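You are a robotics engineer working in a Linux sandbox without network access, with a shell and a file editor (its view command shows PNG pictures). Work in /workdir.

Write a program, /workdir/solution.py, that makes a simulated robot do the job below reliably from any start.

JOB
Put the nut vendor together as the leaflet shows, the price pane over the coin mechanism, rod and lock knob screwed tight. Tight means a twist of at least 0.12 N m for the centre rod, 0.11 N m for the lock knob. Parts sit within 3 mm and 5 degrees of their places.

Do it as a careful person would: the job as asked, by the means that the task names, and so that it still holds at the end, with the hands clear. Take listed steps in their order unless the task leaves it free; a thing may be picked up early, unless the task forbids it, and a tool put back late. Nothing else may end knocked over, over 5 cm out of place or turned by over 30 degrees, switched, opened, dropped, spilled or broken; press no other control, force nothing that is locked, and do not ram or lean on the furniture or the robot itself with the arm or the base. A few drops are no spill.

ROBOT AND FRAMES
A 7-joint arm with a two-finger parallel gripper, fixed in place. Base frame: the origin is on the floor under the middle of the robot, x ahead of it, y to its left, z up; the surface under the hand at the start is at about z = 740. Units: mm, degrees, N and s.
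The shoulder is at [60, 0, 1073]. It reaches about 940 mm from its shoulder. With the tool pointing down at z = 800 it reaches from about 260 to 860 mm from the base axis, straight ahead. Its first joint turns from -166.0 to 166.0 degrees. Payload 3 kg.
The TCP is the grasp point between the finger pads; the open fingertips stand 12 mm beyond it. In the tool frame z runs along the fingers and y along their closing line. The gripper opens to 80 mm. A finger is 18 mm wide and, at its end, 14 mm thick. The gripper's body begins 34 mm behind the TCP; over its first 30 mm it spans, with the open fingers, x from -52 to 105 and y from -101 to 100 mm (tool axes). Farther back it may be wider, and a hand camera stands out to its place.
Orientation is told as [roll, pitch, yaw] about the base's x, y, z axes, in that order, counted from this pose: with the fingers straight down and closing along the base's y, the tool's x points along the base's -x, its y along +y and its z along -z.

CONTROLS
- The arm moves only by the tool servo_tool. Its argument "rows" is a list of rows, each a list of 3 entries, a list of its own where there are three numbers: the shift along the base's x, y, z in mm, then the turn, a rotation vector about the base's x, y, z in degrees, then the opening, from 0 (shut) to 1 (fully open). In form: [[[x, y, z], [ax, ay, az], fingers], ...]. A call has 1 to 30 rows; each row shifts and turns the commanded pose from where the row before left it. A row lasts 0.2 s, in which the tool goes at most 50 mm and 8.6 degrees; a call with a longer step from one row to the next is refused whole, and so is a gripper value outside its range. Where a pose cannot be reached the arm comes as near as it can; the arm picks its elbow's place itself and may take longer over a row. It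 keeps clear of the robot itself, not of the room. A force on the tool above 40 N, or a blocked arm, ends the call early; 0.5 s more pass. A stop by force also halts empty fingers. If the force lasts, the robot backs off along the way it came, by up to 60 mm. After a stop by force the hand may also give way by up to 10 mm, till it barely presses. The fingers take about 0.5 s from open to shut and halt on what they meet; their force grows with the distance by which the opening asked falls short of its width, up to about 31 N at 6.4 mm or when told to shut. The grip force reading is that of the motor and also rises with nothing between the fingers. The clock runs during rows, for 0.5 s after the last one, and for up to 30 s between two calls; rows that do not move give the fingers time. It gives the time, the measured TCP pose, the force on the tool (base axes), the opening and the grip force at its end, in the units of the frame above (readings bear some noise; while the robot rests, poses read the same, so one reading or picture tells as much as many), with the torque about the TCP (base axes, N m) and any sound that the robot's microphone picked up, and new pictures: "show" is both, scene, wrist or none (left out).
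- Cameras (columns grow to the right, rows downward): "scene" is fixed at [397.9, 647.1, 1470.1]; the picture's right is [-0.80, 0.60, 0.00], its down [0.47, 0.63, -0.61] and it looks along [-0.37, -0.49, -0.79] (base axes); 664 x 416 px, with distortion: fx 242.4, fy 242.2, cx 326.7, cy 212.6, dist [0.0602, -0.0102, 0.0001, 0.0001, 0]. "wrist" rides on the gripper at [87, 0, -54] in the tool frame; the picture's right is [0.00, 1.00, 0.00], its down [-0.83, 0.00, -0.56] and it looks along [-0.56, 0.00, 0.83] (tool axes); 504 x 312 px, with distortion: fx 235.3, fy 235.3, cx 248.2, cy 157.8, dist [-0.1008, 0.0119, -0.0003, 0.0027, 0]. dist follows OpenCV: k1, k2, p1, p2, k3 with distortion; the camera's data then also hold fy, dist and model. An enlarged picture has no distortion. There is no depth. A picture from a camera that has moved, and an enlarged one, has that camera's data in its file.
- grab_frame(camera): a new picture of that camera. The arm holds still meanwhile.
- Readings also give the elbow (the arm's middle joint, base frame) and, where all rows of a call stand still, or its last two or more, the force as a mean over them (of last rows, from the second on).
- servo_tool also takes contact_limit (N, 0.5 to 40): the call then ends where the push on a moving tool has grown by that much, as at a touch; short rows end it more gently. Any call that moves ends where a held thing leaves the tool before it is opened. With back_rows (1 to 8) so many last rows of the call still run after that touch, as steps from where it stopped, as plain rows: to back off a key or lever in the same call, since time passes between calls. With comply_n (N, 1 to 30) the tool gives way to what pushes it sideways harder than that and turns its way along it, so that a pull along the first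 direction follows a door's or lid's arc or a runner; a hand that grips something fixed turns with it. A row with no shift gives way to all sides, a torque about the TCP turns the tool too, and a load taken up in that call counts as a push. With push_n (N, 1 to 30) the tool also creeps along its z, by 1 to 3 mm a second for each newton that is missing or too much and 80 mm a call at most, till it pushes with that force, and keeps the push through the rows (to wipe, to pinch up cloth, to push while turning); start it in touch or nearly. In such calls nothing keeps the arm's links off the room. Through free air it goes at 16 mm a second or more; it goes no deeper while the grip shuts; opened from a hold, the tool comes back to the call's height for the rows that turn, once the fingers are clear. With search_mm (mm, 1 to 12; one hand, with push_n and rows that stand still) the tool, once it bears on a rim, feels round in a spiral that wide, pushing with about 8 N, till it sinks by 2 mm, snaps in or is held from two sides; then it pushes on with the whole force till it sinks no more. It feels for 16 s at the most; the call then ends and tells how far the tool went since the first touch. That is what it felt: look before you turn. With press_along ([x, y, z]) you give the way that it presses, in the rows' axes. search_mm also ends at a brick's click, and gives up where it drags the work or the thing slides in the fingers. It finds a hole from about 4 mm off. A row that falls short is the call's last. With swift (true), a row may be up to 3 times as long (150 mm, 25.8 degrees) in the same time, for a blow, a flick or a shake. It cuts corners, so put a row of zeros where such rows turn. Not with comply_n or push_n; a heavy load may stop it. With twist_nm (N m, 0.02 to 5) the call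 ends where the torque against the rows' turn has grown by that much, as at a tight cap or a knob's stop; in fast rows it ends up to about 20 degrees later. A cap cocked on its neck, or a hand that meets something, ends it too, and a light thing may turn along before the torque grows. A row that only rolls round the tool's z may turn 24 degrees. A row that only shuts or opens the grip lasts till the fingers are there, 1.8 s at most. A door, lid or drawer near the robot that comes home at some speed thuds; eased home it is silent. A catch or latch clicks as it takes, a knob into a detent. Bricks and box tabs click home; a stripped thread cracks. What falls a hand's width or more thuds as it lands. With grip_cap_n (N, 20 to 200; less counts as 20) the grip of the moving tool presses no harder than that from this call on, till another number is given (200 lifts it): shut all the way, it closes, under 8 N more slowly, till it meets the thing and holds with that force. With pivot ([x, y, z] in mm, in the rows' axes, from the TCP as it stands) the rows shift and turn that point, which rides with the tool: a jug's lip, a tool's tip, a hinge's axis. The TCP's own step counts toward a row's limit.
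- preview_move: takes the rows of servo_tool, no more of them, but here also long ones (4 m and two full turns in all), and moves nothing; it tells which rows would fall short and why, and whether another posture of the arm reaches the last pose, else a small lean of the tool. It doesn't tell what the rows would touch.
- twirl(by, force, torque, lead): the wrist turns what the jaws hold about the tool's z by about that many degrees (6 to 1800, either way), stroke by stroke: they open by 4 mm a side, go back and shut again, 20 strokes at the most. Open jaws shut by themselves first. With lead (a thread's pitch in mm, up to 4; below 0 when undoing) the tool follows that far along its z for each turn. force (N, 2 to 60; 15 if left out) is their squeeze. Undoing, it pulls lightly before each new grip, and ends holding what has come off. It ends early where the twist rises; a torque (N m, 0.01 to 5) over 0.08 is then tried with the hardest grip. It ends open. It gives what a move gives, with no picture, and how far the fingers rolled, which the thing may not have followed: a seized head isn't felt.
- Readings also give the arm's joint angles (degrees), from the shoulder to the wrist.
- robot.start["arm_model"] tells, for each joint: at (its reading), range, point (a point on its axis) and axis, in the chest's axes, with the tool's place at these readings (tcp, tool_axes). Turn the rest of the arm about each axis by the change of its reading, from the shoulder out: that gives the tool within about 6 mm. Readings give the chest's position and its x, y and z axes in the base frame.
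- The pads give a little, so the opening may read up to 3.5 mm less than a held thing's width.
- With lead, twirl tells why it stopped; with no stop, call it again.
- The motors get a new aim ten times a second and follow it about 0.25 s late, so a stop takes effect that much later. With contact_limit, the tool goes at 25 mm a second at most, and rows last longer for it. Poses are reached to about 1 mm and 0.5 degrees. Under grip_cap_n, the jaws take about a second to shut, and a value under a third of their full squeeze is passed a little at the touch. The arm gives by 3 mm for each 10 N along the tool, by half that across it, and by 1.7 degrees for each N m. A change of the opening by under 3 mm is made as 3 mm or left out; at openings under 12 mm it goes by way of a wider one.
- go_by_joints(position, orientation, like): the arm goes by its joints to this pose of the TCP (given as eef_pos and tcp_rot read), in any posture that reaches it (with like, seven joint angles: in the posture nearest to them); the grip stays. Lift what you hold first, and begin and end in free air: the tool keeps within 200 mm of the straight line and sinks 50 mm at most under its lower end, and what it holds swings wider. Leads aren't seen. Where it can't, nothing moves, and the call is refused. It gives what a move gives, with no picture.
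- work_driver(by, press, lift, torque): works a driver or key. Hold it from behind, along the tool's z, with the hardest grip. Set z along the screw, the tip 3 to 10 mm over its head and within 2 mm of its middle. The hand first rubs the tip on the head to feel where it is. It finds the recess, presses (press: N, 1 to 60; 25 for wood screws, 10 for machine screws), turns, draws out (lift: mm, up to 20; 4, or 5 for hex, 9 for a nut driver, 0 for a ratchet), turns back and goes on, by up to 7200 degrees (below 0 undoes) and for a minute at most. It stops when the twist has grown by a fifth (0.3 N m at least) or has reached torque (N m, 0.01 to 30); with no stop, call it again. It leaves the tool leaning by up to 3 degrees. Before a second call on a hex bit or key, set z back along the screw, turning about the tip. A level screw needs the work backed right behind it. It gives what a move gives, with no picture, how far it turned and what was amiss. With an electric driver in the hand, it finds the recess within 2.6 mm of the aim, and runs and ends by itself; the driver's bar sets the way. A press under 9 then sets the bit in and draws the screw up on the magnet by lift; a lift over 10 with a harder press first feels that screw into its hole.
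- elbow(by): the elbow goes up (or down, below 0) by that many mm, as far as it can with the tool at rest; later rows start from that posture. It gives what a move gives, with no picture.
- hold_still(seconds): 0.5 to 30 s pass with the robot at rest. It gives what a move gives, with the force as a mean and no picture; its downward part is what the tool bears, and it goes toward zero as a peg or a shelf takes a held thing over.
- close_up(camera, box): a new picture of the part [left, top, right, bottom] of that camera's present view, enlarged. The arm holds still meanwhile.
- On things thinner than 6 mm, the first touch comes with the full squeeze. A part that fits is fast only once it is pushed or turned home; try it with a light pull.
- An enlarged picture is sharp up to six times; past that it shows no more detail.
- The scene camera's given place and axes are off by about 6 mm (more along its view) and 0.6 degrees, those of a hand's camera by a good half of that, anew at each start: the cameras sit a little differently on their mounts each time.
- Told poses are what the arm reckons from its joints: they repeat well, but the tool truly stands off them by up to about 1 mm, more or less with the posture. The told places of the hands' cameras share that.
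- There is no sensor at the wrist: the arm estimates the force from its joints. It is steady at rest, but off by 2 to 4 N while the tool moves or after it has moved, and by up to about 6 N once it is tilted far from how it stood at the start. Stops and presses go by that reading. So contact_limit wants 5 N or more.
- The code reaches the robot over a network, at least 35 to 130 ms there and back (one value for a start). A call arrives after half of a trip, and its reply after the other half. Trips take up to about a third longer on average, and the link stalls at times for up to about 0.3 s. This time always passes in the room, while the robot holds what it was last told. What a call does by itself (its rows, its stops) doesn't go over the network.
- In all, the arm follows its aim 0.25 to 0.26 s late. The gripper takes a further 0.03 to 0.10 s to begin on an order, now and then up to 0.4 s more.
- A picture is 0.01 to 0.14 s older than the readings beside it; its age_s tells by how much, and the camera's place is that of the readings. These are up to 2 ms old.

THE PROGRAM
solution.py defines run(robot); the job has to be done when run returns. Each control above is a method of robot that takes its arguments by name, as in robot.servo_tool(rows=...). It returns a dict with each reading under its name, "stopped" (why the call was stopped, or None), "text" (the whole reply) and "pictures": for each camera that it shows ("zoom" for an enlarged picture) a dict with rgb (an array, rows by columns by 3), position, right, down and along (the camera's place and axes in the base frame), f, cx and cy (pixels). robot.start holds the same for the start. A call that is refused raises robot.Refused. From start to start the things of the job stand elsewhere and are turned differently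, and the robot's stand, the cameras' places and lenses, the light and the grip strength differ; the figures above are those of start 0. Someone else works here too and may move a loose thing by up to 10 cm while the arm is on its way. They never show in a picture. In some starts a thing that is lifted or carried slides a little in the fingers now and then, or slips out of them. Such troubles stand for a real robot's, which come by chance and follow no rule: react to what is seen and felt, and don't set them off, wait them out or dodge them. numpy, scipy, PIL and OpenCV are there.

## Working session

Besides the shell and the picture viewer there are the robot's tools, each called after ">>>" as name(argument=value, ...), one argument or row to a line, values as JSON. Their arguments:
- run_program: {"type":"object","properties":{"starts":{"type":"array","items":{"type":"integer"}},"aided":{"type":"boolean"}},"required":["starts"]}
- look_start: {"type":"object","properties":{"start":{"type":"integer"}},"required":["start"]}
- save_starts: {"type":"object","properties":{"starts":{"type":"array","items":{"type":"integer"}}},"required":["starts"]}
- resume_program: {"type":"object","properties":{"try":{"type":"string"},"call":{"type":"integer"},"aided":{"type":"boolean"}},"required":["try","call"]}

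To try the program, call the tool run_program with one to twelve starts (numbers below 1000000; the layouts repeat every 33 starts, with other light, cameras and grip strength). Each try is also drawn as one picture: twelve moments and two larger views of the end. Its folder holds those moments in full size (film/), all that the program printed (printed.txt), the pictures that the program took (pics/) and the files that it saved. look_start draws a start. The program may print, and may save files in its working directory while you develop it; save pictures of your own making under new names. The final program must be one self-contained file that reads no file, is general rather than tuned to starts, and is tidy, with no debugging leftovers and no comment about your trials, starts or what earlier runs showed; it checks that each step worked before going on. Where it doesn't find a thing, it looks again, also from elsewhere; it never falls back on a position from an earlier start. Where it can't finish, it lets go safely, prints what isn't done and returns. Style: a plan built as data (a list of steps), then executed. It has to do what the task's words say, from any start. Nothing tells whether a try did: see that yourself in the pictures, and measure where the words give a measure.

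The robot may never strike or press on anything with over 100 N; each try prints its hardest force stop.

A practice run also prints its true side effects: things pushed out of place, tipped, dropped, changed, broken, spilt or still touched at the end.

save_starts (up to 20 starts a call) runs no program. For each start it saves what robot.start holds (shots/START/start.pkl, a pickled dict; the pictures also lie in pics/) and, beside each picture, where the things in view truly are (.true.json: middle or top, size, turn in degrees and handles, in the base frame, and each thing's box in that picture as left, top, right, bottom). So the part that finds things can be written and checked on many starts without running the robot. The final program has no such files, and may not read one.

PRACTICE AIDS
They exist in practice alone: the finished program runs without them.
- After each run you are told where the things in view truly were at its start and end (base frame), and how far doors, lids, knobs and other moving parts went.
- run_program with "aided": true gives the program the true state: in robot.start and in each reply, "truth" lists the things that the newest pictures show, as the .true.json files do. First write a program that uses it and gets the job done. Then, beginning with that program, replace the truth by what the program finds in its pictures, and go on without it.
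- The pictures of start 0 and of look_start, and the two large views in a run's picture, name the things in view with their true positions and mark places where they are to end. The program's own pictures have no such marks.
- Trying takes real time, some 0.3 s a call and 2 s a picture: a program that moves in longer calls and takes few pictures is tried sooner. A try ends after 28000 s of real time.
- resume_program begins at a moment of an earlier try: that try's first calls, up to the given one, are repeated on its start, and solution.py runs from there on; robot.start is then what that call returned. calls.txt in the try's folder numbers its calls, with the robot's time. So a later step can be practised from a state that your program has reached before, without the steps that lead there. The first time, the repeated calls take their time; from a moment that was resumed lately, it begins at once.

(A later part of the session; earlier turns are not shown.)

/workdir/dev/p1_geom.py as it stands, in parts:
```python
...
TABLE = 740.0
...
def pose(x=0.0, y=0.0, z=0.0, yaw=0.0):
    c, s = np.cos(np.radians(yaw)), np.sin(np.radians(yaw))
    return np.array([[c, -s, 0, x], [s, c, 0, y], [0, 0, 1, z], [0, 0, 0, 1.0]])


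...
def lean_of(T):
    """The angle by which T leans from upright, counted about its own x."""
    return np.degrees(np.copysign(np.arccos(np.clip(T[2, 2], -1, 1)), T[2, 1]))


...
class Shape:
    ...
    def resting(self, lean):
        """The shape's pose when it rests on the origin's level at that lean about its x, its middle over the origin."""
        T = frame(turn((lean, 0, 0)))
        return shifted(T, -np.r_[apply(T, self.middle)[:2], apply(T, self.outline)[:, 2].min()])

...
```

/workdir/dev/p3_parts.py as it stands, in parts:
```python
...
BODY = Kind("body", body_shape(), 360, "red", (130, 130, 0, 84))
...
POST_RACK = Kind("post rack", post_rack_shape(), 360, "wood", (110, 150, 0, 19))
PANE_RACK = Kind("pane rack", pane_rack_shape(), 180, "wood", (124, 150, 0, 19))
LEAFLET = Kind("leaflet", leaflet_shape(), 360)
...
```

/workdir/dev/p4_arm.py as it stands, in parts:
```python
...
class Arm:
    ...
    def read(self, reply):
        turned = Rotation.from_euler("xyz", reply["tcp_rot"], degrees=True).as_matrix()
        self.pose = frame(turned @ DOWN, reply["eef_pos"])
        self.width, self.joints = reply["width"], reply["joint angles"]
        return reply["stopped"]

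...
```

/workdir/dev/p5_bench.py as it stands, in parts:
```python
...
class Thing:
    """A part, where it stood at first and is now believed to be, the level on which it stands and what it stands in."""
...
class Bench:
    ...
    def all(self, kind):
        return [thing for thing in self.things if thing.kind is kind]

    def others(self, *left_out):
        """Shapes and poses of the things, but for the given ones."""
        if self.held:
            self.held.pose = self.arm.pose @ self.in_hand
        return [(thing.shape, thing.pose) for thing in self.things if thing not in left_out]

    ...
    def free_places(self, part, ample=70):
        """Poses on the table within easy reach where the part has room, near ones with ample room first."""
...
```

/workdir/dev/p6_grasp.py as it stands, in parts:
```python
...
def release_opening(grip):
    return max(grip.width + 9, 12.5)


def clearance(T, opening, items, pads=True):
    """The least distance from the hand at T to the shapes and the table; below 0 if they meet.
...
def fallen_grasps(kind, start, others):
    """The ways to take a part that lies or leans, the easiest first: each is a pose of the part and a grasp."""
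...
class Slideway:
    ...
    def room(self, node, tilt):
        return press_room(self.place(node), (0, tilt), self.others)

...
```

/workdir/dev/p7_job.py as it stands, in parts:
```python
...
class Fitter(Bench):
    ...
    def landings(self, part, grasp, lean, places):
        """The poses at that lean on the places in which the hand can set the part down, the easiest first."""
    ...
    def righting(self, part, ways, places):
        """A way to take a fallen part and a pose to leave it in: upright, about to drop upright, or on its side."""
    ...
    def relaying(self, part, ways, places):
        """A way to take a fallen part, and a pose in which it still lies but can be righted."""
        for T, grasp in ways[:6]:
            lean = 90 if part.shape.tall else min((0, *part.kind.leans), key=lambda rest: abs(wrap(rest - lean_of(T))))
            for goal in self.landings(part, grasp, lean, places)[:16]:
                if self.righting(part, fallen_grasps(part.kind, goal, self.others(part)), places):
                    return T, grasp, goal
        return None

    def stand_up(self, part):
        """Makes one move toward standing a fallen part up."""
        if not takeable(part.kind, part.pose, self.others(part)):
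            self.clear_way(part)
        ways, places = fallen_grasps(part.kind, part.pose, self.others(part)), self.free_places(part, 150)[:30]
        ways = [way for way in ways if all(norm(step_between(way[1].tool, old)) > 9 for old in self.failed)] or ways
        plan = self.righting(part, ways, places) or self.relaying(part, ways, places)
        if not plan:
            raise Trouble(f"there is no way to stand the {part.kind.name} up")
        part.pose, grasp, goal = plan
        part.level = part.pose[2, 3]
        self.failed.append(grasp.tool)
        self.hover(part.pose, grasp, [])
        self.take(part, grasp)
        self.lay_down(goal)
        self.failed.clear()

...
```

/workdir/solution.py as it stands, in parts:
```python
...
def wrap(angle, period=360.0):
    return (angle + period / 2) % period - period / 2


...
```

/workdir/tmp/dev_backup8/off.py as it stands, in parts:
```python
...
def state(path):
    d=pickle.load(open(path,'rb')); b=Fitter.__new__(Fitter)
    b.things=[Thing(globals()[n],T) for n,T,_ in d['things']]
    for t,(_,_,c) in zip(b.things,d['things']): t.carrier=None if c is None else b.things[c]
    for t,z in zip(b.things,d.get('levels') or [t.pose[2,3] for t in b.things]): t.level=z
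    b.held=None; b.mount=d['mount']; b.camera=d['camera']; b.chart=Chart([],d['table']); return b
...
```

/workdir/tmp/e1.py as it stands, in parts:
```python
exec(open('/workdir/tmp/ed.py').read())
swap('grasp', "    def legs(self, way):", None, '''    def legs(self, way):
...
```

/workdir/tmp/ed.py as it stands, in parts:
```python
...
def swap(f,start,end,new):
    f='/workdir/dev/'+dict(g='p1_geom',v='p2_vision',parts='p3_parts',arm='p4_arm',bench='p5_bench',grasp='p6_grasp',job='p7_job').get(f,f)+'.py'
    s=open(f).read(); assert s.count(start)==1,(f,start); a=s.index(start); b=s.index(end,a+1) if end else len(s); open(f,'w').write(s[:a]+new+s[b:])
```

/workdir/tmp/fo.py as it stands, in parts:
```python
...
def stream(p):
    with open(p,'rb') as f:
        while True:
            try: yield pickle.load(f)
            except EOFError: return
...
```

```bash
cd /workdir; grep -nE "^(22[0-9]|23[0-1]) " runs/050_start0/arm.txt | cut -c1-260; echo; grep -nE "^(18[5-9]|19[0-5]) " runs/050_start14/arm.txt | cut -c1-260; ls runs/050_start0/film
```

```text
148:220 676.8 dip_to/travel servo_tool 19 at[432.9, 138.2, 834.0] rot[0.2, 0.1, 10.0] q[3, 6, 16, 156, -4, 18, 13] F[0.5, 0.5, 0.9] M[-0.07, 0.05, -0.03] w22.3 joints allow a turn about the tool's z of: [110.0, -260.0]
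149:222 679.9 take/close_on servo_tool 9 at[433.4, 138.9, 789.1] rot[0.2, 0.1, 10.0] q[7, 15, 10, 155, -13, 11, 20] F[0.9, -0.1, 3.3] M[-0.02, 0.12, 0.02] w22.3 joints allow a turn about the tool's z of: [160.0, -270.0]
150:223 680.9 close_on/fingers servo_tool 1 at[433.4, 138.9, 789.1] rot[0.3, 0.1, 10.0] q[7, 15, 11, 155, -13, 11, 19] F[0.9, -0.1, 3.6] M[0.01, 0.12, 0.03] w8.4 joints allow a turn about the tool's z of: [160.0, -270.0]
151:225 683.2 shift/move servo_tool 7 at[432.4, 138.8, 813.5] rot[0.2, 0.1, 10.0] q[4, 10, 14, 156, -8, 15, 16] F[1.8, 0.0, -1.3] M[-0.03, 0.18, -0.07] w8.4 joints allow a turn about the tool's z of: [110.0, -270.0]
152:226 687.8 _drop/travel servo_tool 19 at[427.3, 128.6, 859.0] rot[0.1, 54.2, 9.9] q[2, 28, 15, 118, 0, 89, 9] F[0.0, -0.3, 1.3] M[0.06, -0.2, -0.04] w8.4 joints allow a turn about the tool's z of: [120.0, -270.0]
153:227 688.6 _drop/fingers servo_tool 1 at[427.3, 128.6, 859.1] rot[0.0, 54.1, 9.9] q[2, 28, 15, 118, 0, 89, 9] F[0.1, -0.1, 2.9] M[0.05, -0.16, -0.02] w20.1 joints allow a turn about the tool's z of: [120.0, -270.0]
154:228 689.6 recover/fingers servo_tool 1 at[427.3, 128.6, 859.0] rot[0.0, 54.2, 9.9] q[2, 28, 15, 118, 0, 89, 9] F[0.2, -0.2, 2.9] M[0.06, -0.17, -0.03] w30.4 joints allow a turn about the tool's z of: [120.0, -270.0] | heard: thud
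155:229 692.3 recover/move servo_tool 10 at[427.1, 128.0, 903.9] rot[0.0, 54.1, 9.9] q[1, 22, 16, 118, 2, 94, 8] F[1.0, -0.5, 1.6] M[-0.11, -0.26, -0.18] w30.4 joints allow a turn about the tool's z of: [120.0, -270.0]
156:230 695.6 overlook/travel servo_tool 13 at[405.9, 128.9, 1069.4] rot[0.4, 30.3, 20.3] q[2, -12, 17, 129, 3, 92, -3] F[2.1, -1.3, 1.7] M[0.08, 0.13, -0.17] w30.4 joints allow a turn about the tool's z of: [120.0, -210.0]

121:186 503.7 take/close_on servo_tool 9 at[639.8, -73.6, 789.0] rot[-0.1, -0.4, 34.6] q[4, 33, -11, 119, 13, 29, -51] F[-1.0, 0.4, 1.1] M[-0.33, 0.04, -0.05] w22.9 joints allow a turn about the tool's z of: [200.0, -200.0]
122:187 504.6 close_on/fingers servo_tool 1 at[639.7, -73.7, 789.0] rot[-0.1, -0.4, 34.6] q[4, 33, -11, 119, 13, 29, -51] F[-0.6, 0.5, 1.1] M[-0.3, 0.03, -0.05] w8.1 joints allow a turn about the tool's z of: [200.0, -200.0]
123:189 506.7 shift/move servo_tool 7 at[639.4, -73.9, 813.8] rot[-0.1, -0.4, 34.6] q[7, 30, -14, 119, 13, 31, -51] F[-0.8, 0.5, -1.6] M[-0.3, 0.01, -0.19] w8.1 joints allow a turn about the tool's z of: [200.0, -200.0]
124:190 511.0 _drop/travel servo_tool 18 at[634.5, -83.8, 859.1] rot[0.3, 53.8, 34.9] q[19, 53, -24, 78, -11, 96, -36] F[1.0, 0.8, -0.8] M[-0.04, 0.22, -0.25] w8.1 joints allow a turn about the tool's z of: [190.0, -190.0]
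125:191 512.0 _drop/fingers servo_tool 1 at[634.6, -83.9, 859.2] rot[0.3, 53.8, 34.9] q[19, 53, -24, 78, -11, 96, -36] F[0.9, 0.7, 0.7] M[-0.12, 0.26, -0.29] w20.2 joints allow a turn about the tool's z of: [190.0, -190.0] | heard: thud
126:192 512.9 recover/fingers servo_tool 1 at[634.6, -83.9, 859.1] rot[0.3, 53.8, 34.9] q[19, 53, -24, 78, -11, 96, -36] F[0.9, 1.0, 0.3] M[-0.15, 0.29, -0.27] w30.1 joints allow a turn about the tool's z of: [190.0, -190.0]
127:193 515.5 recover/move servo_tool 10 at[634.0, -84.4, 904.5] rot[0.3, 53.8, 34.9] q[20, 49, -25, 78, -13, 100, -37] F[1.0, 1.4, -2.6] M[-0.2, 0.38, -0.22] w30.1 joints allow a turn about the tool's z of: [190.0, -190.0]
128:194 519.3 overlook/travel servo_tool 16 at[620.8, -110.9, 1071.0] rot[0.3, 29.8, -10.9] q[15, 28, -35, 82, 12, 104, -9] F[0.0, 0.8, 0.6] M[-0.25, 0.23, -0.03] w30.1 joints allow a turn about the tool's z of: [160.0, -210.0]
00_0s.png
01_41s.png
02_86s.png
03_149s.png
04_235s.png
05_380s.png
06_560s.png
07_828s.png
08_1082s.png
09_1363s.png
10_1630s.png
11_1869s.png
```

View /workdir/runs/050_start0/film.png

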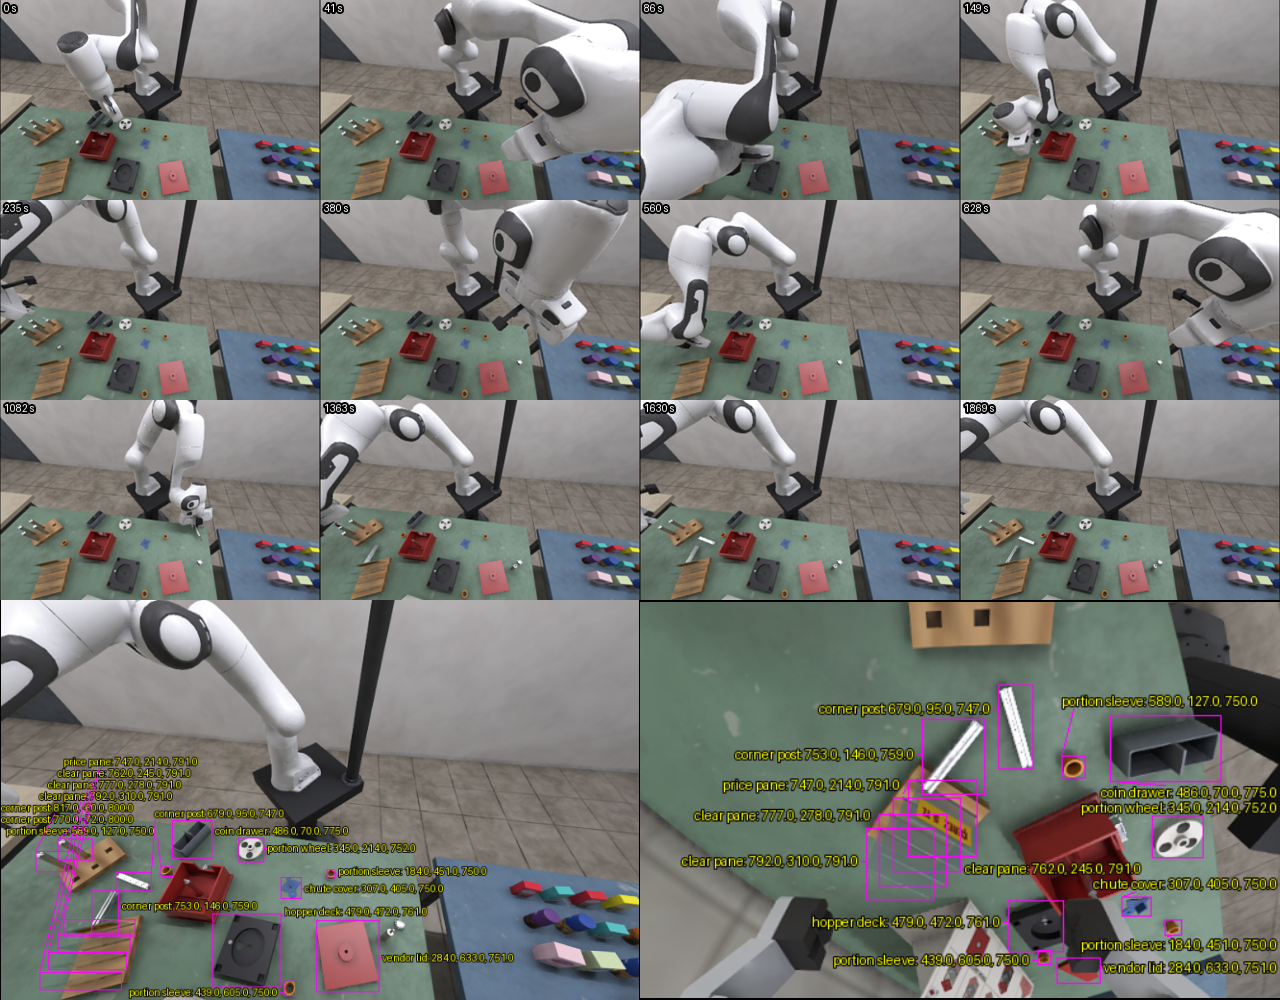

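```bash
cd /workdir; cat tmp/why.py; cat dev/off.py; cat tmp/fo.py | head -30
```

```text
exec(open('/workdir/tmp/fo.py').read().split("if __name__")[0])
import collections
for a in sys.argv[1:]:
    run,n=a.split(':'); rs=[r for r in stream(f'/workdir/runs/{run}/fits.pkl') if r['tag']=='fallen' and r['n'][0]==int(n)]
    r=max(rs,key=lambda r:r['share']); kind=globals()[r['name']]; others=[(nm,shp(nm),T) for nm,T in r['others']]
    c=collections.Counter()
    for T in likenesses(kind,r['pose']):
        for grip,tool,_ in lying_tools(kind,np.degrees(np.arctan2(*T[2,1:3]))):
            if strain(T@tool,HOVER)==np.inf: c['reach']+=1; continue
            o=grip.width+grip.spare
            if clearance(T@tool,o,[])<0.4: c['table']+=1; continue
            if clearance(T@tool,o,[(kind.shape,T)],pads=False)<0.4: c['self']+=1; continue
            c[','.join(sorted({nm for nm,s,A in others if clearance(T@tool,o,[(s,A)])<0.4})) or 'OK']+=1
    print(a,apply(r['pose'],kind.shape.middle).round(),f"low {apply(r['pose'],kind.shape.outline)[:,2].min()-TABLE:.1f}",c.most_common(9))
exec(open('/workdir/dev/core.py').read())
for _f in ('p6_grasp','p7_job'): exec(open(f'/workdir/dev/{_f}.py').read())
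import time
def state(path):
    d=pickle.load(open(path,'rb')); b=Fitter.__new__(Fitter)
    b.things=[Thing(globals()[n],T) for n,T,_ in d['things']]
    for t,(_,_,c) in zip(b.things,d['things']): t.carrier=None if c is None else b.things[c]
    for t,z in zip(b.things,d.get('levels') or [t.pose[2,3] for t in b.things]): t.level=z
    b.held=None; b.mount=d['mount']; b.camera=d['camera']; b.chart=Chart([],d['table']); return b
def tilt_of(g): return round(np.degrees(np.arcsin(g.tool[2,0])))
exec(open('/workdir/dev/off.py').read())
def stream(p):
    with open(p,'rb') as f:
        while True:
            try: yield pickle.load(f)
            except EOFError: return
def shp(n): return globals()[n[1:]] if n[0]=='=' else globals()[n].shape
def surveys(run,names=None):
    L={r['n']:r for r in stream(f'/workdir/runs/{run}/log.pkl')}
    for r in stream(f'/workdir/runs/{run}/fits.pkl'):
        if r['tag']=='fallen' and r['lean']==0 and (not names or r['name'][:4] in names):
            views=[View(L[n]['pic'],L[n]['mount'],[(finger_shape(round(L[n]['w'])),L[n]['T'])]) for n in r['n']]
            yield r['n'][0],views,globals()[r['name']],r['prior'],[(shp(n),T) for n,T in r['others']]
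if __name__=='__main__':
  for run in sys.argv[2:]:
    seen=[]
    for n,views,kind,place,others in surveys(run,sys.argv[1].split(',')):
        if any(k is kind and norm(p-place[:3,3])<6 for k,p in seen): continue
        seen.append((kind,place[:3,3])); t0=time.time()
        v=sorted([(match_fallen(views,kind,l,place,others),l) for l in (0,*kind.leans)],key=lambda x:-x[0].share); f=v[0][0]
        print(run[-2:],n,kind.name[-4:],f'{f.share:.2f}/{f.points} {v[0][1]}>{lean_of(f.pose):.0f} x{np.degrees(np.arcsin(f.pose[2,0])):.0f}',(apply(f.pose,kind.shape.middle)-(0,0,TABLE)).round().astype(int).tolist(),f'low {apply(f.pose,kind.shape.outline)[:,2].min()-TABLE:.0f}',f'{v[1][1]}:{v[1][0].share:.2f}',f'{time.time()-t0:.0f}s',flush=True)
        cv2.imwrite(f'/workdir/tmp/f_{run[-2:]}_{n}.jpg',np.hstack([draw(w,[(kind.shape.all_round,f.pose)],1,others) for w in views]))
```

```bash
cd /workdir; grep -E "fallen (37[0-9]|45[0-9]) " runs/050_start0/log.txt | cut -c1-110 | head -12; grep -E "fallen (35[0-9]|360) " runs/050_start5/log.txt | cut -c1-110| head; grep -E "fallen (8[0-7]) " runs/050_start14/log.txt | cut -c1-110| head -6
n0=$(grep -E "fallen (37[0-6]) " runs/050_start0/log.txt | tail -1 | awk '{print $2}'); n5=$(grep -E "fallen (35[0-9]|360) " runs/050_start5/log.txt | tail -1 | awk '{print $2}'); n14=$(grep -E "fallen (8[0-7]) " runs/050_start14/log.txt | tail -1 | awk '{print $2}'); python3 tmp/why.py 050_start0:$n0 050_start5:$n5 050_start14:$n14
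```

```text
    fallen 372 POST 0 0.00/1206 lean -18 [758.  143.1  55.2] place [752. 137.   0.]
    fallen 372 POST 30 0.00/1218 lean 40 [748.8 120.8  48.3] place [752. 137.   0.]
    fallen 372 POST 60 0.86/1104 lean 77 [757.1 140.8  19. ] place [752. 137.   0.]
    fallen 372 POST 90 0.86/1107 lean 103 [757.1 140.8  18.9] place [752. 137.   0.]
    fallen 453 POST 0 0.00/1202 lean -38 [755.4 153.4  49.1] place [753. 146.   0.]
    fallen 453 POST 30 0.00/1206 lean 42 [750.7 137.9  46.8] place [753. 146.   0.]
    fallen 453 POST 60 0.87/1079 lean 77 [753.  145.9  19.3] place [753. 146.   0.]
    fallen 453 POST 90 0.87/1081 lean 77 [753.  145.9  19.2] place [753. 146.   0.]
    fallen 350 POST 0 0.50/885 lean -7 [ 512.3 -111.7   74. ] place [ 554. -118.   19.]
    fallen 350 POST 30 0.00/910 lean 29 [556.6 -94.2  51.9] place [ 554. -118.   19.]
    fallen 350 POST 60 0.55/943 lean 83 [559.1 -73.5  22.5] place [ 554. -118.   19.]
    fallen 350 POST 90 0.57/701 lean 90 [ 494.  -166.1    8. ] place [ 554. -118.   19.]
    fallen 356 POST 0 0.00/827 lean -9 [ 498.6 -170.4   55.7] place [ 494. -166.    0.]
    fallen 356 POST 30 0.00/1061 lean 60 [ 473.5 -177.2   35.4] place [ 494. -166.    0.]
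    fallen 356 POST 60 0.00/1084 lean 79 [ 479.9 -168.4   17.7] place [ 494. -166.    0.]
    fallen 356 POST 90 0.81/1100 lean 90 [ 480.3 -168.     7.2] place [ 494. -166.    0.]
    fallen 83 KNOB 0 0.38/708 lean -1 [795.7 202.7  14.1] place [795. 203.   0.]
    fallen 83 KNOB 90 0.00/104 lean 105 [782.6 228.8  14.2] place [795. 203.   0.]
    fallen 83 KNOB 180 0.52/559 lean -179 [795.7 202.6   9.9] place [795. 203.   0.]
050_start0:372 [757. 141. 759.] low 0.0 [('reach', 120), ('OK', 21), ('PANE', 16), ('table', 11), ('self', 10), ('PANE,PANE_RACK', 7), ('POST', 3), ('POST,POST_RACK,SLEEVE', 2), ('SLEEVE', 1)]
050_start5:356 [ 480. -168.  747.] low 0.0 [('reach', 96), ('PANE,POST_RACK', 18), ('POST_RACK,ROD', 18), ('PANE,PANE_RACK', 14), ('PANE,POST_RACK,ROD', 13), ('table', 12), ('self', 9), ('PANE', 8), ('PANE,ROD', 4)]
050_start14:83 [796. 203. 750.] low 0.2 [('reach', 93), ('PANE,PANE_RACK,POST', 30), ('PANE,PANE_RACK', 25), ('table', 12), ('PANE', 10), ('BODY,PANE,PANE_RACK', 8), ('PANE,POST', 4), ('PANE,PANE_RACK,POST,POST_RACK', 3), ('PANE_RACK,POST', 2)]
```

```bash
cd /workdir; cat > tmp/w2.py <<'E'
exec(open('/workdir/tmp/fo.py').read().split("if __name__")[0])
for a in sys.argv[1:]:
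    run,n=a.split(':'); rs=[r for r in stream(f'/workdir/runs/{run}/fits.pkl') if r['tag']=='fallen' and r['n'][0]==int(n)]
    r=max(rs,key=lambda r:r['share']); kind=globals()[r['name']]
    b=state(f'/workdir/runs/{run}/state0.pkl'); b.things=[Thing(globals()[nm],T) for nm,T in r['others']]
    for t in b.things:
        if t.shape.tall and t.kind is not BODY and t.kind is not LEAFLET and t.pose[2,3]>TABLE+3: t.carrier=b.all(PANE_RACK if t.shape.clear else POST_RACK)[0]
    part=Thing(kind,r['pose']); b.things.append(part)
    ways=fallen_grasps(kind,part.pose,b.others(part)); places=b.free_places(part,150)[:30]
    print(a,len(ways),'rooms',[round(b.room(part,p)) for p in places[:30:3]])
    for T,g in ways[:24]:
        rest=part.shape.resting(90); tool=pose(z=TABLE)@rest@g.tool
        print(round(g.cost,1),g.grip.at,'lean',round(lean_of(T)),'toolz',tool[2,2].round(2),'clear',round(clearance(tool,release_opening(g.grip),()),1),len(b.landings(part,g,90,places)))
    print(b.righting(part,ways,places) is not None,b.relaying(part,ways,places) is not None)
E
python3 tmp/w2.py 050_start0:372 050_start0:453
```

```text
050_start0:372 21 rooms [94, 94, 75, 75, 66, 134, 131, 58, 119, 118]
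1.1 (0, 0, 55) lean 103 toolz -1.0 clear -0.6 0
1.1 (0, 0, 55) lean 77 toolz -1.0 clear -0.6 0
1.1 (0, 0, 55) lean 103 toolz -0.98 clear -1.1 0
1.1 (0, 0, 55) lean 77 toolz -0.98 clear -1.1 0
1.6 (0, 0, 84) lean 103 toolz -0.89 clear -3.2 0
1.6 (0, 0, 84) lean 103 toolz -0.98 clear -3.9 0
1.8 (0, 0, 55) lean 77 toolz -0.98 clear -3.9 0
1.8 (0, 0, 55) lean 103 toolz -0.98 clear -3.9 0
1.9 (0, 0, 84) lean 103 toolz -1.0 clear -0.6 0
2.3 (0, 0, 100) lean 103 toolz -0.89 clear -1.2 0
6.8 (0, 0, 55) lean 103 toolz -1.0 clear 5.3 40
6.8 (0, 0, 55) lean 77 toolz -1.0 clear 5.3 40
6.9 (0, 0, 55) lean 103 toolz -0.98 clear 4.8 35
6.9 (0, 0, 55) lean 77 toolz -0.98 clear 4.8 35
7.0 (0, 0, 84) lean 103 toolz -0.98 clear 2.0 38
7.0 (0, 0, 84) lean 103 toolz -0.89 clear 2.7 39
7.5 (0, 0, 100) lean 103 toolz -0.89 clear 2.7 38
7.5 (0, 0, 84) lean 103 toolz -1.0 clear 5.3 37
7.8 (0, 0, 55) lean 77 toolz -0.98 clear 2.0 39
7.8 (0, 0, 55) lean 103 toolz -0.98 clear 2.0 39
8.1 (0, 0, 100) lean 103 toolz -0.98 clear 2.0 35
False False
050_start0:453 25 rooms [94, 94, 75, 75, 134, 66, 74, 58, 119, 118]
1.1 (0, 0, 55) lean 103 toolz -1.0 clear -0.5 0
1.1 (0, 0, 55) lean 77 toolz -1.0 clear -0.5 0
1.1 (0, 0, 55) lean 103 toolz -0.98 clear -1.1 0
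1.1 (0, 0, 55) lean 77 toolz -0.98 clear -1.1 0
1.6 (0, 0, 84) lean 103 toolz -0.89 clear -3.2 0
1.6 (0, 0, 84) lean 103 toolz -0.97 clear -3.9 0
1.6 (0, 0, 84) lean 103 toolz -1.0 clear -0.5 0
1.6 (0, 0, 84) lean 103 toolz -0.98 clear -1.1 0
2.6 (0, 0, 100) lean 103 toolz -0.89 clear -1.3 0
3.9 (0, 0, 55) lean 77 toolz -0.97 clear -3.9 0
3.9 (0, 0, 55) lean 103 toolz -0.97 clear -3.9 0
6.9 (0, 0, 55) lean 77 toolz -1.0 clear 5.3 40
6.9 (0, 0, 55) lean 103 toolz -1.0 clear 5.3 40
6.9 (0, 0, 55) lean 103 toolz -0.98 clear 4.8 35
6.9 (0, 0, 55) lean 77 toolz -0.98 clear 4.8 35
6.9 (0, 0, 84) lean 103 toolz -1.0 clear 5.3 37
6.9 (0, 0, 84) lean 103 toolz -0.98 clear 4.8 32
7.0 (0, 0, 84) lean 103 toolz -0.97 clear 1.9 38
7.1 (0, 0, 84) lean 103 toolz -0.89 clear 2.6 39
8.4 (0, 0, 100) lean 103 toolz -0.97 clear 1.9 35
8.6 (0, 0, 100) lean 103 toolz -1.0 clear 5.3 36
9.0 (0, 0, 100) lean 103 toolz -0.89 clear 2.6 38
9.8 (0, 0, 100) lean 103 toolz -0.98 clear 4.8 33
9.9 (0, 0, 55) lean 77 toolz -0.97 clear 1.9 39
False False
```

```bash
cd /workdir; python3 - <<'E'
exec(open('tmp/ed.py').read())
swap('job','        for T, grasp in ways[:6]:\n','    def stand_up(','''        def rest(T):
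            return min((90,) if part.shape.tall else (0, *part.kind.leans), key=lambda at: abs(wrap(at - lean_of(T))))

        plans = ((T, grasp, goal) for T, grasp in ways for goal in self.landings(part, grasp, rest(T), places)[:16])
        for T, grasp, goal in itertools.islice(plans, 96):
            if self.righting(part, fallen_grasps(part.kind, goal, self.others(part)), places):
                return T, grasp, goal
        return None

''')
E
sed -n '/def relaying/,/def stand_up/p' dev/p7_job.py; time python3 tmp/w2.py 050_start0:372 050_start0:453 | grep -E "^(True|False|050)"; ./build.sh final; awk 'length>120' solution.py; grep -n "import\|open(" solution.py
```

```text
    def relaying(self, part, ways, places):
        """A way to take a fallen part, and a pose in which it still lies but can be righted."""
        def rest(T):
            return min((90,) if part.shape.tall else (0, *part.kind.leans), key=lambda at: abs(wrap(at - lean_of(T))))

        plans = ((T, grasp, goal) for T, grasp in ways for goal in self.landings(part, grasp, rest(T), places)[:16])
        for T, grasp, goal in itertools.islice(plans, 96):
            if self.righting(part, fallen_grasps(part.kind, goal, self.others(part)), places):
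                return T, grasp, goal
        return None

    def stand_up(self, part):
050_start0:372 21 rooms [94, 94, 75, 75, 66, 134, 131, 58, 119, 118]
False True
050_start0:453 25 rooms [94, 94, 75, 75, 134, 66, 74, 58, 119, 118]
False True
7:import contextlib
8:import copy
9:import functools
10:import heapq
11:import itertools
12:from collections import namedtuple
14:import cv2
15:import numpy as np
16:from scipy.spatial.transform import Rotation
real	0m7.721s
user	0m7.118s
sys	0m0.079s
```

```bash
cd /workdir; cp solution.py tmp/final_v2.py
```

```text
(no output)
```

>>> run_program(
  starts=[26,27,28,29,30,31,32,122,123,124],
)

```text
start 26: the program ran to its end; ended at 3319 s after 1049 calls; force stops 0; side effects: none; picture: runs/051_start26/film.png
truly, at the start (base frame, mm): coin drawer middle [724.0, 380.0, 775.0], turned -73.0 degrees; coin mechanism middle [426.0, 142.0, 762.0], turned -7.0 degrees; hopper deck middle [255.0, 505.0, 761.0], turned 170.0 degrees; portion wheel middle [291.0, 281.0, 752.0], turned 26.0 degrees; portion sleeve middle [29.0, 548.0, 750.0], turned 44.0 degrees; portion sleeve middle [71.0, 483.0, 750.0], turned -112.0 degrees; portion sleeve middle [325.0, 371.0, 750.0], turned -174.0 degrees; chute cover middle [547.0, 470.0, 750.0], turned 88.0 degrees; corner post middle [704.0, 102.0, 800.0], turned -35.0 degrees; corner post middle [750.0, 70.0, 800.0], turned -35.0 degrees; corner post middle [733.0, 143.0, 800.0], turned -35.0 degrees; corner post middle [779.0, 111.0, 800.0], turned -35.0 degrees; clear pane middle [672.0, 263.0, 791.0], turned -45.0 degrees; clear pane middle [647.0, 237.0, 791.0], turned -45.0 degrees; clear pane middle [621.0, 212.0, 791.0], turned -45.0 degrees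; price pane middle [596.0, 186.0, 791.0], turned -45.0 degrees
truly, at the end (base frame, mm): hopper deck middle [460.0, 333.0, 840.0], turned -45.0 degrees; portion wheel middle [460.0, 333.0, 841.0], turned 75.0 degrees; portion sleeve middle [435.0, 340.0, 841.0], turned -36.0 degrees; portion sleeve middle [466.0, 308.0, 841.0], turned -131.0 degrees; portion sleeve middle [478.0, 352.0, 841.0], turned -151.0 degrees; chute cover middle [446.0, 319.0, 863.0], turned -46.0 degrees; corner post middle [537.0, 333.0, 884.0], turned 44.0 degrees; corner post middle [460.0, 256.0, 884.0], turned 45.0 degrees; corner post middle [460.0, 410.0, 884.0], turned -45.0 degrees; corner post middle [383.0, 333.0, 884.0], turned 45.0 degrees; clear pane middle [402.0, 388.0, 785.0], turned 45.0 degrees; clear pane middle [499.0, 294.0, 891.0], turned 45.0 degrees; clear pane middle [499.0, 372.0, 891.0], turned -45.0 degrees; price pane middle [421.0, 295.0, 891.0], turned 135.0 degrees; vendor lid middle [165.0, 727.0, 751.0], turned -86.0 degrees; centre rod middle [459.0, 333.0, 911.0], turned -18.0 degrees
Stopped: the clear pane cannot be found.
Not done: clear pane, lid, lock knob

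start 27: the program ran to its end; ended at 1197 s after 532 calls; force stops 0; side effects: none; picture: runs/051_start27/film.png
truly, at the start (base frame, mm): coin drawer middle [730.0, 408.0, 775.0], turned -75.0 degrees; coin mechanism middle [839.0, 203.0, 762.0], turned 24.0 degrees; hopper deck middle [528.0, 504.0, 761.0], turned 124.0 degrees; portion wheel middle [166.0, 443.0, 752.0], turned 38.0 degrees; portion sleeve middle [38.0, 544.0, 750.0], turned -12.0 degrees; portion sleeve middle [69.0, 608.0, 750.0], turned -18.0 degrees; portion sleeve middle [145.0, 659.0, 750.0], turned -125.0 degrees; chute cover middle [261.0, 505.0, 750.0], turned -106.0 degrees; corner post middle [657.0, 150.0, 800.0], turned -18.0 degrees; corner post middle [710.0, 133.0, 800.0], turned -18.0 degrees; corner post middle [672.0, 198.0, 800.0], turned -18.0 degrees; corner post middle [725.0, 181.0, 800.0], turned -18.0 degrees; clear pane middle [605.0, 329.0, 791.0], turned -47.0 degrees; clear pane middle [579.0, 305.0, 791.0], turned -47.0 degrees; clear pane middle [553.0, 280.0, 791.0], turned -47.0 degrees; price pane middle [526.0, 255.0, 791.0], turned -47.0 degrees
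truly, at the end (base frame, mm): coin mechanism middle [344.0, 358.0, 802.0], turned -45.0 degrees; hopper deck middle [390.0, 403.0, 839.0], turned -45.0 degrees; portion wheel middle [389.0, 403.0, 841.0], turned -45.0 degrees; corner post middle [390.0, 480.0, 884.0], turned 45.0 degrees; corner post middle [312.0, 403.0, 884.0], turned 44.0 degrees; corner post middle [389.0, 326.0, 884.0], turned 46.0 degrees; clear pane middle [352.0, 442.0, 891.0], turned -135.0 degrees; price pane middle [351.0, 364.0, 891.0], turned -45.0 degrees; vendor lid middle [389.0, 403.0, 943.0], turned -135.0 degrees; lock knob middle [389.0, 403.0, 964.0], turned 37.0 degrees; vendor body middle [384.0, 398.0, 804.0], turned -45.0 degrees; pane block middle [564.0, 291.0, 750.0], turned -47.0 degrees
The nut vendor is put together; the rod and the lock knob are screwed tight.

start 28: the program ran to its end; ended at 517 s after 207 calls; force stops 0; side effects: none; picture: runs/051_start28/film.png
truly, at the start (base frame, mm): coin drawer middle [551.0, -7.0, 775.0], turned 140.0 degrees; coin mechanism middle [751.0, -166.0, 762.0], turned 150.0 degrees; hopper deck middle [345.0, 474.0, 761.0], turned 147.0 degrees; portion wheel middle [298.0, 302.0, 752.0], turned 152.0 degrees; portion sleeve middle [439.0, 130.0, 750.0], turned 137.0 degrees; portion sleeve middle [346.0, 628.0, 750.0], turned 121.0 degrees; portion sleeve middle [145.0, 471.0, 750.0], turned 23.0 degrees; chute cover middle [201.0, 396.0, 750.0], turned 3.0 degrees; corner post middle [840.0, 147.0, 800.0], turned -63.0 degrees; corner post middle [865.0, 97.0, 800.0], turned -63.0 degrees; corner post middle [884.0, 170.0, 800.0], turned -63.0 degrees; corner post middle [909.0, 120.0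, 800.0], turned -63.0 degrees; clear pane middle [711.0, 249.0, 791.0], turned -51.0 degrees; clear pane middle [683.0, 226.0, 791.0], turned -51.0 degrees; clear pane middle [655.0, 204.0, 791.0], turned -51.0 degrees; price pane middle [627.0, 181.0, 791.0], turned -51.0 degrees
truly, at the end (base frame, mm): 
Stopped: there is no way to stand the sleeve up.
Not done: sleeve, chute cover, centre rod, post, price pane, clear pane, lid, lock knob

start 29: the program ran to its end; ended at 1254 s after 530 calls; force stops 0; side effects: none; picture: runs/051_start29/film.png
truly, at the start (base frame, mm): coin drawer middle [606.0, -26.0, 775.0], turned 4.0 degrees; coin mechanism middle [460.0, 126.0, 762.0], turned -169.0 degrees; hopper deck middle [551.0, 512.0, 761.0], turned -17.0 degrees; portion wheel middle [342.0, 376.0, 752.0], turned 131.0 degrees; portion sleeve middle [382.0, 673.0, 750.0], turned 85.0 degrees; portion sleeve middle [154.0, 511.0, 750.0], turned -32.0 degrees; portion sleeve middle [227.0, 359.0, 750.0], turned 163.0 degrees; chute cover middle [111.0, 408.0, 750.0], turned 85.0 degrees; corner post middle [838.0, 76.0, 800.0], turned -69.0 degrees; corner post middle [858.0, 24.0, 800.0], turned -69.0 degrees; corner post middle [885.0, 94.0, 800.0], turned -69.0 degrees; corner post middle [905.0, 42.0, 800.0], turned -69.0 degrees; clear pane middle [727.0, 213.0, 791.0], turned -26.0 degrees; clear pane middle [711.0, 181.0, 791.0], turned -26.0 degrees; clear pane middle [695.0, 149.0, 791.0], turned -26.0 degrees; price pane middle [679.0, 116.0, 791.0], turned -26.0 degrees
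truly, at the end (base frame, mm): coin mechanism middle [486.0, 217.0, 802.0], turned -45.0 degrees; hopper deck middle [530.0, 262.0, 839.0], turned -45.0 degrees; corner post middle [530.0, 340.0, 884.0], turned -45.0 degrees; corner post middle [453.0, 263.0, 884.0], turned -45.0 degrees; clear pane middle [491.0, 301.0, 891.0], turned 45.0 degrees; vendor lid middle [529.0, 262.0, 943.0], turned -45.0 degrees; lock knob middle [530.0, 262.0, 964.0], turned -14.0 degrees; vendor body middle [525.0, 257.0, 804.0], turned -45.0 degrees; pane block middle [703.0, 163.0, 750.0], turned -26.0 degrees
The nut vendor is put together; the rod and the lock knob are screwed tight.

start 30: the program ran to its end; ended at 1182 s after 541 calls; force stops 0; side effects: none; picture: runs/051_start30/film.png
truly, at the start (base frame, mm): coin drawer middle [665.0, 159.0, 775.0], turned -62.0 degrees; coin mechanism middle [656.0, 6.0, 762.0], turned 83.0 degrees; hopper deck middle [557.0, 478.0, 761.0], turned -44.0 degrees; portion wheel middle [335.0, 384.0, 752.0], turned -162.0 degrees; portion sleeve middle [250.0, 522.0, 750.0], turned 69.0 degrees; portion sleeve middle [114.0, 571.0, 750.0], turned 160.0 degrees; portion sleeve middle [387.0, 274.0, 750.0], turned -76.0 degrees; chute cover middle [435.0, 144.0, 750.0], turned -63.0 degrees; corner post middle [801.0, 68.0, 800.0], turned -38.0 degrees; corner post middle [845.0, 33.0, 800.0], turned -38.0 degrees; corner post middle [832.0, 107.0, 800.0], turned -38.0 degrees; corner post middle [876.0, 73.0, 800.0], turned -38.0 degrees; clear pane middle [757.0, 365.0, 791.0], turned -45.0 degrees; clear pane middle [731.0, 340.0, 791.0], turned -45.0 degrees; clear pane middle [706.0, 314.0, 791.0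], turned -45.0 degrees; price pane middle [681.0, 288.0, 791.0], turned -45.0 degrees
truly, at the end (base frame, mm): coin mechanism middle [486.0, 217.0, 802.0], turned -45.0 degrees; hopper deck middle [531.0, 262.0, 839.0], turned -45.0 degrees; portion wheel middle [531.0, 262.0, 841.0], turned -165.0 degrees; portion sleeve middle [506.0, 269.0, 840.0], turned 49.0 degrees; chute cover middle [517.0, 249.0, 863.0], turned -45.0 degrees; corner post middle [608.0, 262.0, 884.0], turned 44.0 degrees; corner post middle [531.0, 340.0, 884.0], turned -135.0 degrees; corner post middle [454.0, 262.0, 884.0], turned -135.0 degrees; clear pane middle [493.0, 301.0, 891.0], turned -135.0 degrees; clear pane middle [569.0, 301.0, 891.0], turned 135.0 degrees; vendor lid middle [530.0, 262.0, 943.0], turned -45.0 degrees; lock knob middle [530.0, 262.0, 964.0], turned 18.0 degrees; vendor body middle [525.0, 257.0, 804.0], turned -45.0 degrees; pane block middle [718.0, 325.0, 750.0], turned -45.0 degrees
The nut vendor is put together; the rod and the lock knob are screwed tight.

start 31: the program ran to its end; ended at 1214 s after 558 calls; force stops 0; side effects: none; picture: runs/051_start31/film.png
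truly, at the start (base frame, mm): coin drawer middle [326.0, -456.0, 775.0], turned 132.0 degrees; coin mechanism middle [545.0, -721.0, 762.0], turned 53.0 degrees; hopper deck middle [572.0, -37.0, 761.0], turned 55.0 degrees; portion wheel middle [641.0, -219.0, 752.0], turned 2.0 degrees; portion sleeve middle [344.0, -123.0, 750.0], turned -20.0 degrees; portion sleeve middle [529.0, 159.0, 750.0], turned 97.0 degrees; portion sleeve middle [279.0, -89.0, 750.0], turned -81.0 degrees; chute cover middle [429.0, 20.0, 750.0], turned -95.0 degrees; corner post middle [387.0, -601.0, 800.0], turned -62.0 degrees; corner post middle [413.0, -651.0, 800.0], turned -62.0 degrees; corner post middle [431.0, -578.0, 800.0], turned -62.0 degrees; corner post middle [457.0, -627.0, 800.0], turned -62.0 degrees; clear pane middle [553.0, -441.0, 791.0], turned -99.0 degrees; clear pane middle [517.0, -435.0, 791.0], turned -99.0 degrees; clear pane middle [482.0, -429.0, 791.0], turned -99.0 degrees; price pane middle [446.0, -423.0, 791.0], turned -99.0 degrees
truly, at the end (base frame, mm): coin mechanism middle [397.0, -241.0, 802.0], turned -90.0 degrees; hopper deck middle [460.0, -240.0, 839.0], turned -90.0 degrees; portion wheel middle [460.0, -240.0, 841.0], turned 30.0 degrees; portion sleeve middle [447.0, -262.0, 840.0], turned 50.0 degrees; portion sleeve middle [487.0, -240.0, 840.0], turned -76.0 degrees; chute cover middle [441.0, -240.0, 863.0], turned -90.0 degrees; corner post middle [515.0, -294.0, 884.0], turned 0.0 degrees; corner post middle [406.0, -294.0, 884.0], turned 1.0 degrees; corner post middle [406.0, -185.0, 884.0], turned -1.0 degrees; clear pane middle [461.0, -294.0, 891.0], turned 0.0 degrees; clear pane middle [515.0, -239.0, 891.0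], turned -90.0 degrees; price pane middle [406.0, -239.0, 891.0], turned -90.0 degrees; vendor lid middle [460.0, -240.0, 943.0], turned -180.0 degrees; lock knob middle [460.0, -240.0, 964.0], turned 163.0 degrees; vendor body middle [452.0, -240.0, 804.0], turned -90.0 degrees; pane block middle [498.0, -432.0, 750.0], turned -100.0 degrees
The nut vendor is put together; the rod and the lock knob are screwed tight.

start 32: the program ran to its end; ended at 1171 s after 526 calls; force stops 0; side effects: none; picture: runs/051_start32/film.png
truly, at the start (base frame, mm): coin drawer middle [501.0, -24.0, 775.0], turned 152.0 degrees; coin mechanism middle [548.0, 57.0, 762.0], turned 9.0 degrees; hopper deck middle [410.0, 467.0, 761.0], turned -151.0 degrees; portion wheel middle [287.0, 297.0, 752.0], turned 96.0 degrees; portion sleeve middle [67.0, 391.0, 750.0], turned -7.0 degrees; portion sleeve middle [19.0, 472.0, 750.0], turned -131.0 degrees; portion sleeve middle [363.0, 353.0, 750.0], turned -113.0 degrees; chute cover middle [207.0, 383.0, 750.0], turned 135.0 degrees; corner post middle [740.0, 64.0, 800.0], turned -23.0 degrees; corner post middle [791.0, 42.0, 800.0], turned -23.0 degrees; corner post middle [760.0, 110.0, 800.0], turned -23.0 degrees; corner post middle [811.0, 88.0, 800.0], turned -23.0 degrees; clear pane middle [657.0, 242.0, 791.0], turned -43.0 degrees; clear pane middle [632.0, 215.0, 791.0], turned -43.0 degrees; clear pane middle [607.0, 189.0, 791.0], turned -43.0 degrees; price pane middle [582.0, 163.0, 791.0], turned -43.0 degrees
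truly, at the end (base frame, mm): coin mechanism middle [415.0, 217.0, 802.0], turned -45.0 degrees; hopper deck middle [460.0, 262.0, 839.0], turned -45.0 degrees; chute cover middle [446.0, 248.0, 863.0], turned -46.0 degrees; corner post middle [537.0, 262.0, 884.0], turned 44.0 degrees; corner post middle [460.0, 184.0, 884.0], turned 45.0 degrees; corner post middle [383.0, 261.0, 884.0], turned 45.0 degrees; clear pane middle [498.0, 223.0, 891.0], turned 45.0 degrees; price pane middle [422.0, 222.0, 891.0], turned 135.0 degrees; vendor lid middle [460.0, 261.0, 943.0], turned 45.0 degrees; lock knob middle [460.0, 262.0, 964.0], turned 0.0 degrees; vendor body middle [454.0, 256.0, 804.0], turned -45.0 degrees; pane block middle [618.0, 201.0, 750.0], turned -43.0 degrees
The nut vendor is put together; the rod and the lock knob are screwed tight.

start 122: the program ran to its end; ended at 1221 s after 535 calls; force stops 0; side effects: none; picture: runs/051_start122/film.png
truly, at the start (base frame, mm): coin drawer middle [483.0, 73.0, 775.0], turned 35.0 degrees; coin mechanism middle [668.0, -84.0, 762.0], turned -129.0 degrees; hopper deck middle [499.0, 476.0, 761.0], turned 155.0 degrees; portion wheel middle [596.0, 344.0, 752.0], turned -2.0 degrees; portion sleeve middle [122.0, 366.0, 750.0], turned 90.0 degrees; portion sleeve middle [-7.0, 554.0, 750.0], turned -54.0 degrees; portion sleeve middle [303.0, 648.0, 750.0], turned 144.0 degrees; chute cover middle [299.0, 313.0, 750.0], turned 169.0 degrees; corner post middle [753.0, 98.0, 800.0], turned -53.0 degrees; corner post middle [786.0, 53.0, 800.0], turned -53.0 degrees; corner post middle [793.0, 128.0, 800.0], turned -53.0 degrees; corner post middle [826.0, 83.0, 800.0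], turned -53.0 degrees; clear pane middle [675.0, 201.0, 791.0], turned -50.0 degrees; clear pane middle [648.0, 178.0, 791.0], turned -50.0 degrees; clear pane middle [620.0, 155.0, 791.0], turned -50.0 degrees; price pane middle [592.0, 132.0, 791.0], turned -50.0 degrees
truly, at the end (base frame, mm): coin mechanism middle [415.0, 217.0, 802.0], turned -45.0 degrees; hopper deck middle [460.0, 262.0, 839.0], turned -45.0 degrees; portion wheel middle [460.0, 262.0, 841.0], turned -44.0 degrees; corner post middle [537.0, 262.0, 884.0], turned -45.0 degrees; corner post middle [460.0, 340.0, 884.0], turned -44.0 degrees; corner post middle [459.0, 185.0, 884.0], turned -45.0 degrees; corner post middle [382.0, 262.0, 884.0], turned -45.0 degrees; clear pane middle [421.0, 301.0, 891.0], turned -135.0 degrees; clear pane middle [498.0, 301.0, 891.0], turned 135.0 degrees; vendor lid middle [460.0, 262.0, 943.0], turned -45.0 degrees; lock knob middle [460.0, 262.0, 964.0], turned -177.0 degrees; vendor body middle [454.0, 257.0, 804.0], turned -45.0 degrees; pane block middle [632.0, 165.0, 750.0], turned -50.0 degrees
The nut vendor is put together; the rod and the lock knob are screwed tight.

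start 123: the program ran to its end; ended at 1324 s after 609 calls; force stops 1, the hardest at 40 N; side effects: none; picture: runs/051_start123/film.png
truly, at the start (base frame, mm): coin drawer middle [581.0, 116.0, 775.0], turned -112.0 degrees; coin mechanism middle [820.0, -49.0, 762.0], turned 49.0 degrees; hopper deck middle [519.0, 538.0, 761.0], turned 58.0 degrees; portion wheel middle [407.0, 436.0, 752.0], turned 99.0 degrees; portion sleeve middle [168.0, 569.0, 750.0], turned 155.0 degrees; portion sleeve middle [284.0, 375.0, 750.0], turned -140.0 degrees; portion sleeve middle [234.0, 502.0, 750.0], turned 46.0 degrees; chute cover middle [409.0, 225.0, 750.0], turned -33.0 degrees; corner post middle [871.0, 156.0, 800.0], turned -50.0 degrees; corner post middle [907.0, 113.0, 800.0], turned -50.0 degrees; corner post middle [909.0, 188.0, 800.0], turned -50.0 degrees; corner post middle [945.0, 145.0, 800.0], turned -50.0 degrees; clear pane middle [778.0, 295.0, 791.0], turned -18.0 degrees; clear pane middle [766.0, 260.0, 791.0], turned -18.0 degrees; clear pane middle [755.0, 226.0, 791.0], turned -18.0 degrees; price pane middle [744.0, 192.0, 791.0], turned -18.0 degrees
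truly, at the end (base frame, mm): coin mechanism middle [521.0, 252.0, 802.0], turned -45.0 degrees; hopper deck middle [566.0, 297.0, 839.0], turned -45.0 degrees; portion wheel middle [565.0, 297.0, 841.0], turned 75.0 degrees; portion sleeve middle [540.0, 304.0, 840.0], turned 68.0 degrees; portion sleeve middle [583.0, 316.0, 840.0], turned -166.0 degrees; chute cover middle [552.0, 284.0, 863.0], turned -45.0 degrees; corner post middle [566.0, 375.0, 884.0], turned -45.0 degrees; corner post middle [565.0, 220.0, 884.0], turned -45.0 degrees; corner post middle [488.0, 298.0, 884.0], turned -135.0 degrees; clear pane middle [528.0, 337.0, 891.0], turned -136.0 degrees; clear pane middle [605.0, 336.0, 891.0], turned 135.0 degrees; price pane middle [527.0, 259.0, 891.0], turned 134.0 degrees; vendor lid middle [566.0, 297.0, 943.0], turned -45.0 degrees; centre rod middle [566.0, 297.0, 911.0], turned -19.0 degrees; lock knob middle [566.0, 297.0, 964.0], turned 61.0 degrees; vendor body middle [560.0, 292.0, 804.0], turned -45.0 degrees
The nut vendor is put together; the rod and the lock knob are screwed tight.

start 124: the program ran to its end; ended at 1258 s after 568 calls; force stops 0; side effects: none; picture: runs/051_start124/film.png
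truly, at the start (base frame, mm): coin drawer middle [505.0, 20.0, 775.0], turned 28.0 degrees; coin mechanism middle [834.0, 334.0, 762.0], turned 106.0 degrees; hopper deck middle [317.0, 444.0, 761.0], turned 33.0 degrees; portion wheel middle [219.0, 327.0, 752.0], turned -166.0 degrees; portion sleeve middle [127.0, 463.0, 750.0], turned 70.0 degrees; portion sleeve middle [404.0, 533.0, 750.0], turned 67.0 degrees; portion sleeve middle [250.0, 580.0, 750.0], turned -131.0 degrees; chute cover middle [276.0, 231.0, 750.0], turned -51.0 degrees; corner post middle [693.0, 13.0, 800.0], turned -64.0 degrees; corner post middle [717.0, -37.0, 800.0], turned -64.0 degrees; corner post middle [738.0, 35.0, 800.0], turned -64.0 degrees; corner post middle [762.0, -16.0, 800.0], turned -64.0 degrees; clear pane middle [638.0, 197.0, 791.0], turned -48.0 degrees; clear pane middle [611.0, 174.0, 791.0], turned -48.0 degrees; clear pane middle [585.0, 150.0, 791.0], turned -48.0 degrees; price pane middle [558.0, 126.0, 791.0], turned -48.0 degrees
truly, at the end (base frame, mm): coin mechanism middle [380.0, 252.0, 802.0], turned -45.0 degrees; hopper deck middle [424.0, 297.0, 839.0], turned -45.0 degrees; corner post middle [502.0, 297.0, 884.0], turned -45.0 degrees; corner post middle [425.0, 375.0, 884.0], turned -45.0 degrees; corner post middle [424.0, 220.0, 884.0], turned -45.0 degrees; corner post middle [347.0, 298.0, 884.0], turned -45.0 degrees; clear pane middle [386.0, 336.0, 891.0], turned 45.0 degrees; clear pane middle [463.0, 335.0, 891.0], turned 135.0 degrees; vendor lid middle [424.0, 296.0, 943.0], turned 45.0 degrees; lock knob middle [424.0, 297.0, 964.0], turned 36.0 degrees; vendor body middle [419.0, 292.0, 804.0], turned -45.0 degrees;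 pane block middle [597.0, 160.0, 750.0], turned -48.0 degrees
The nut vendor is put together; the rod and the lock knob are screwed tight.
```

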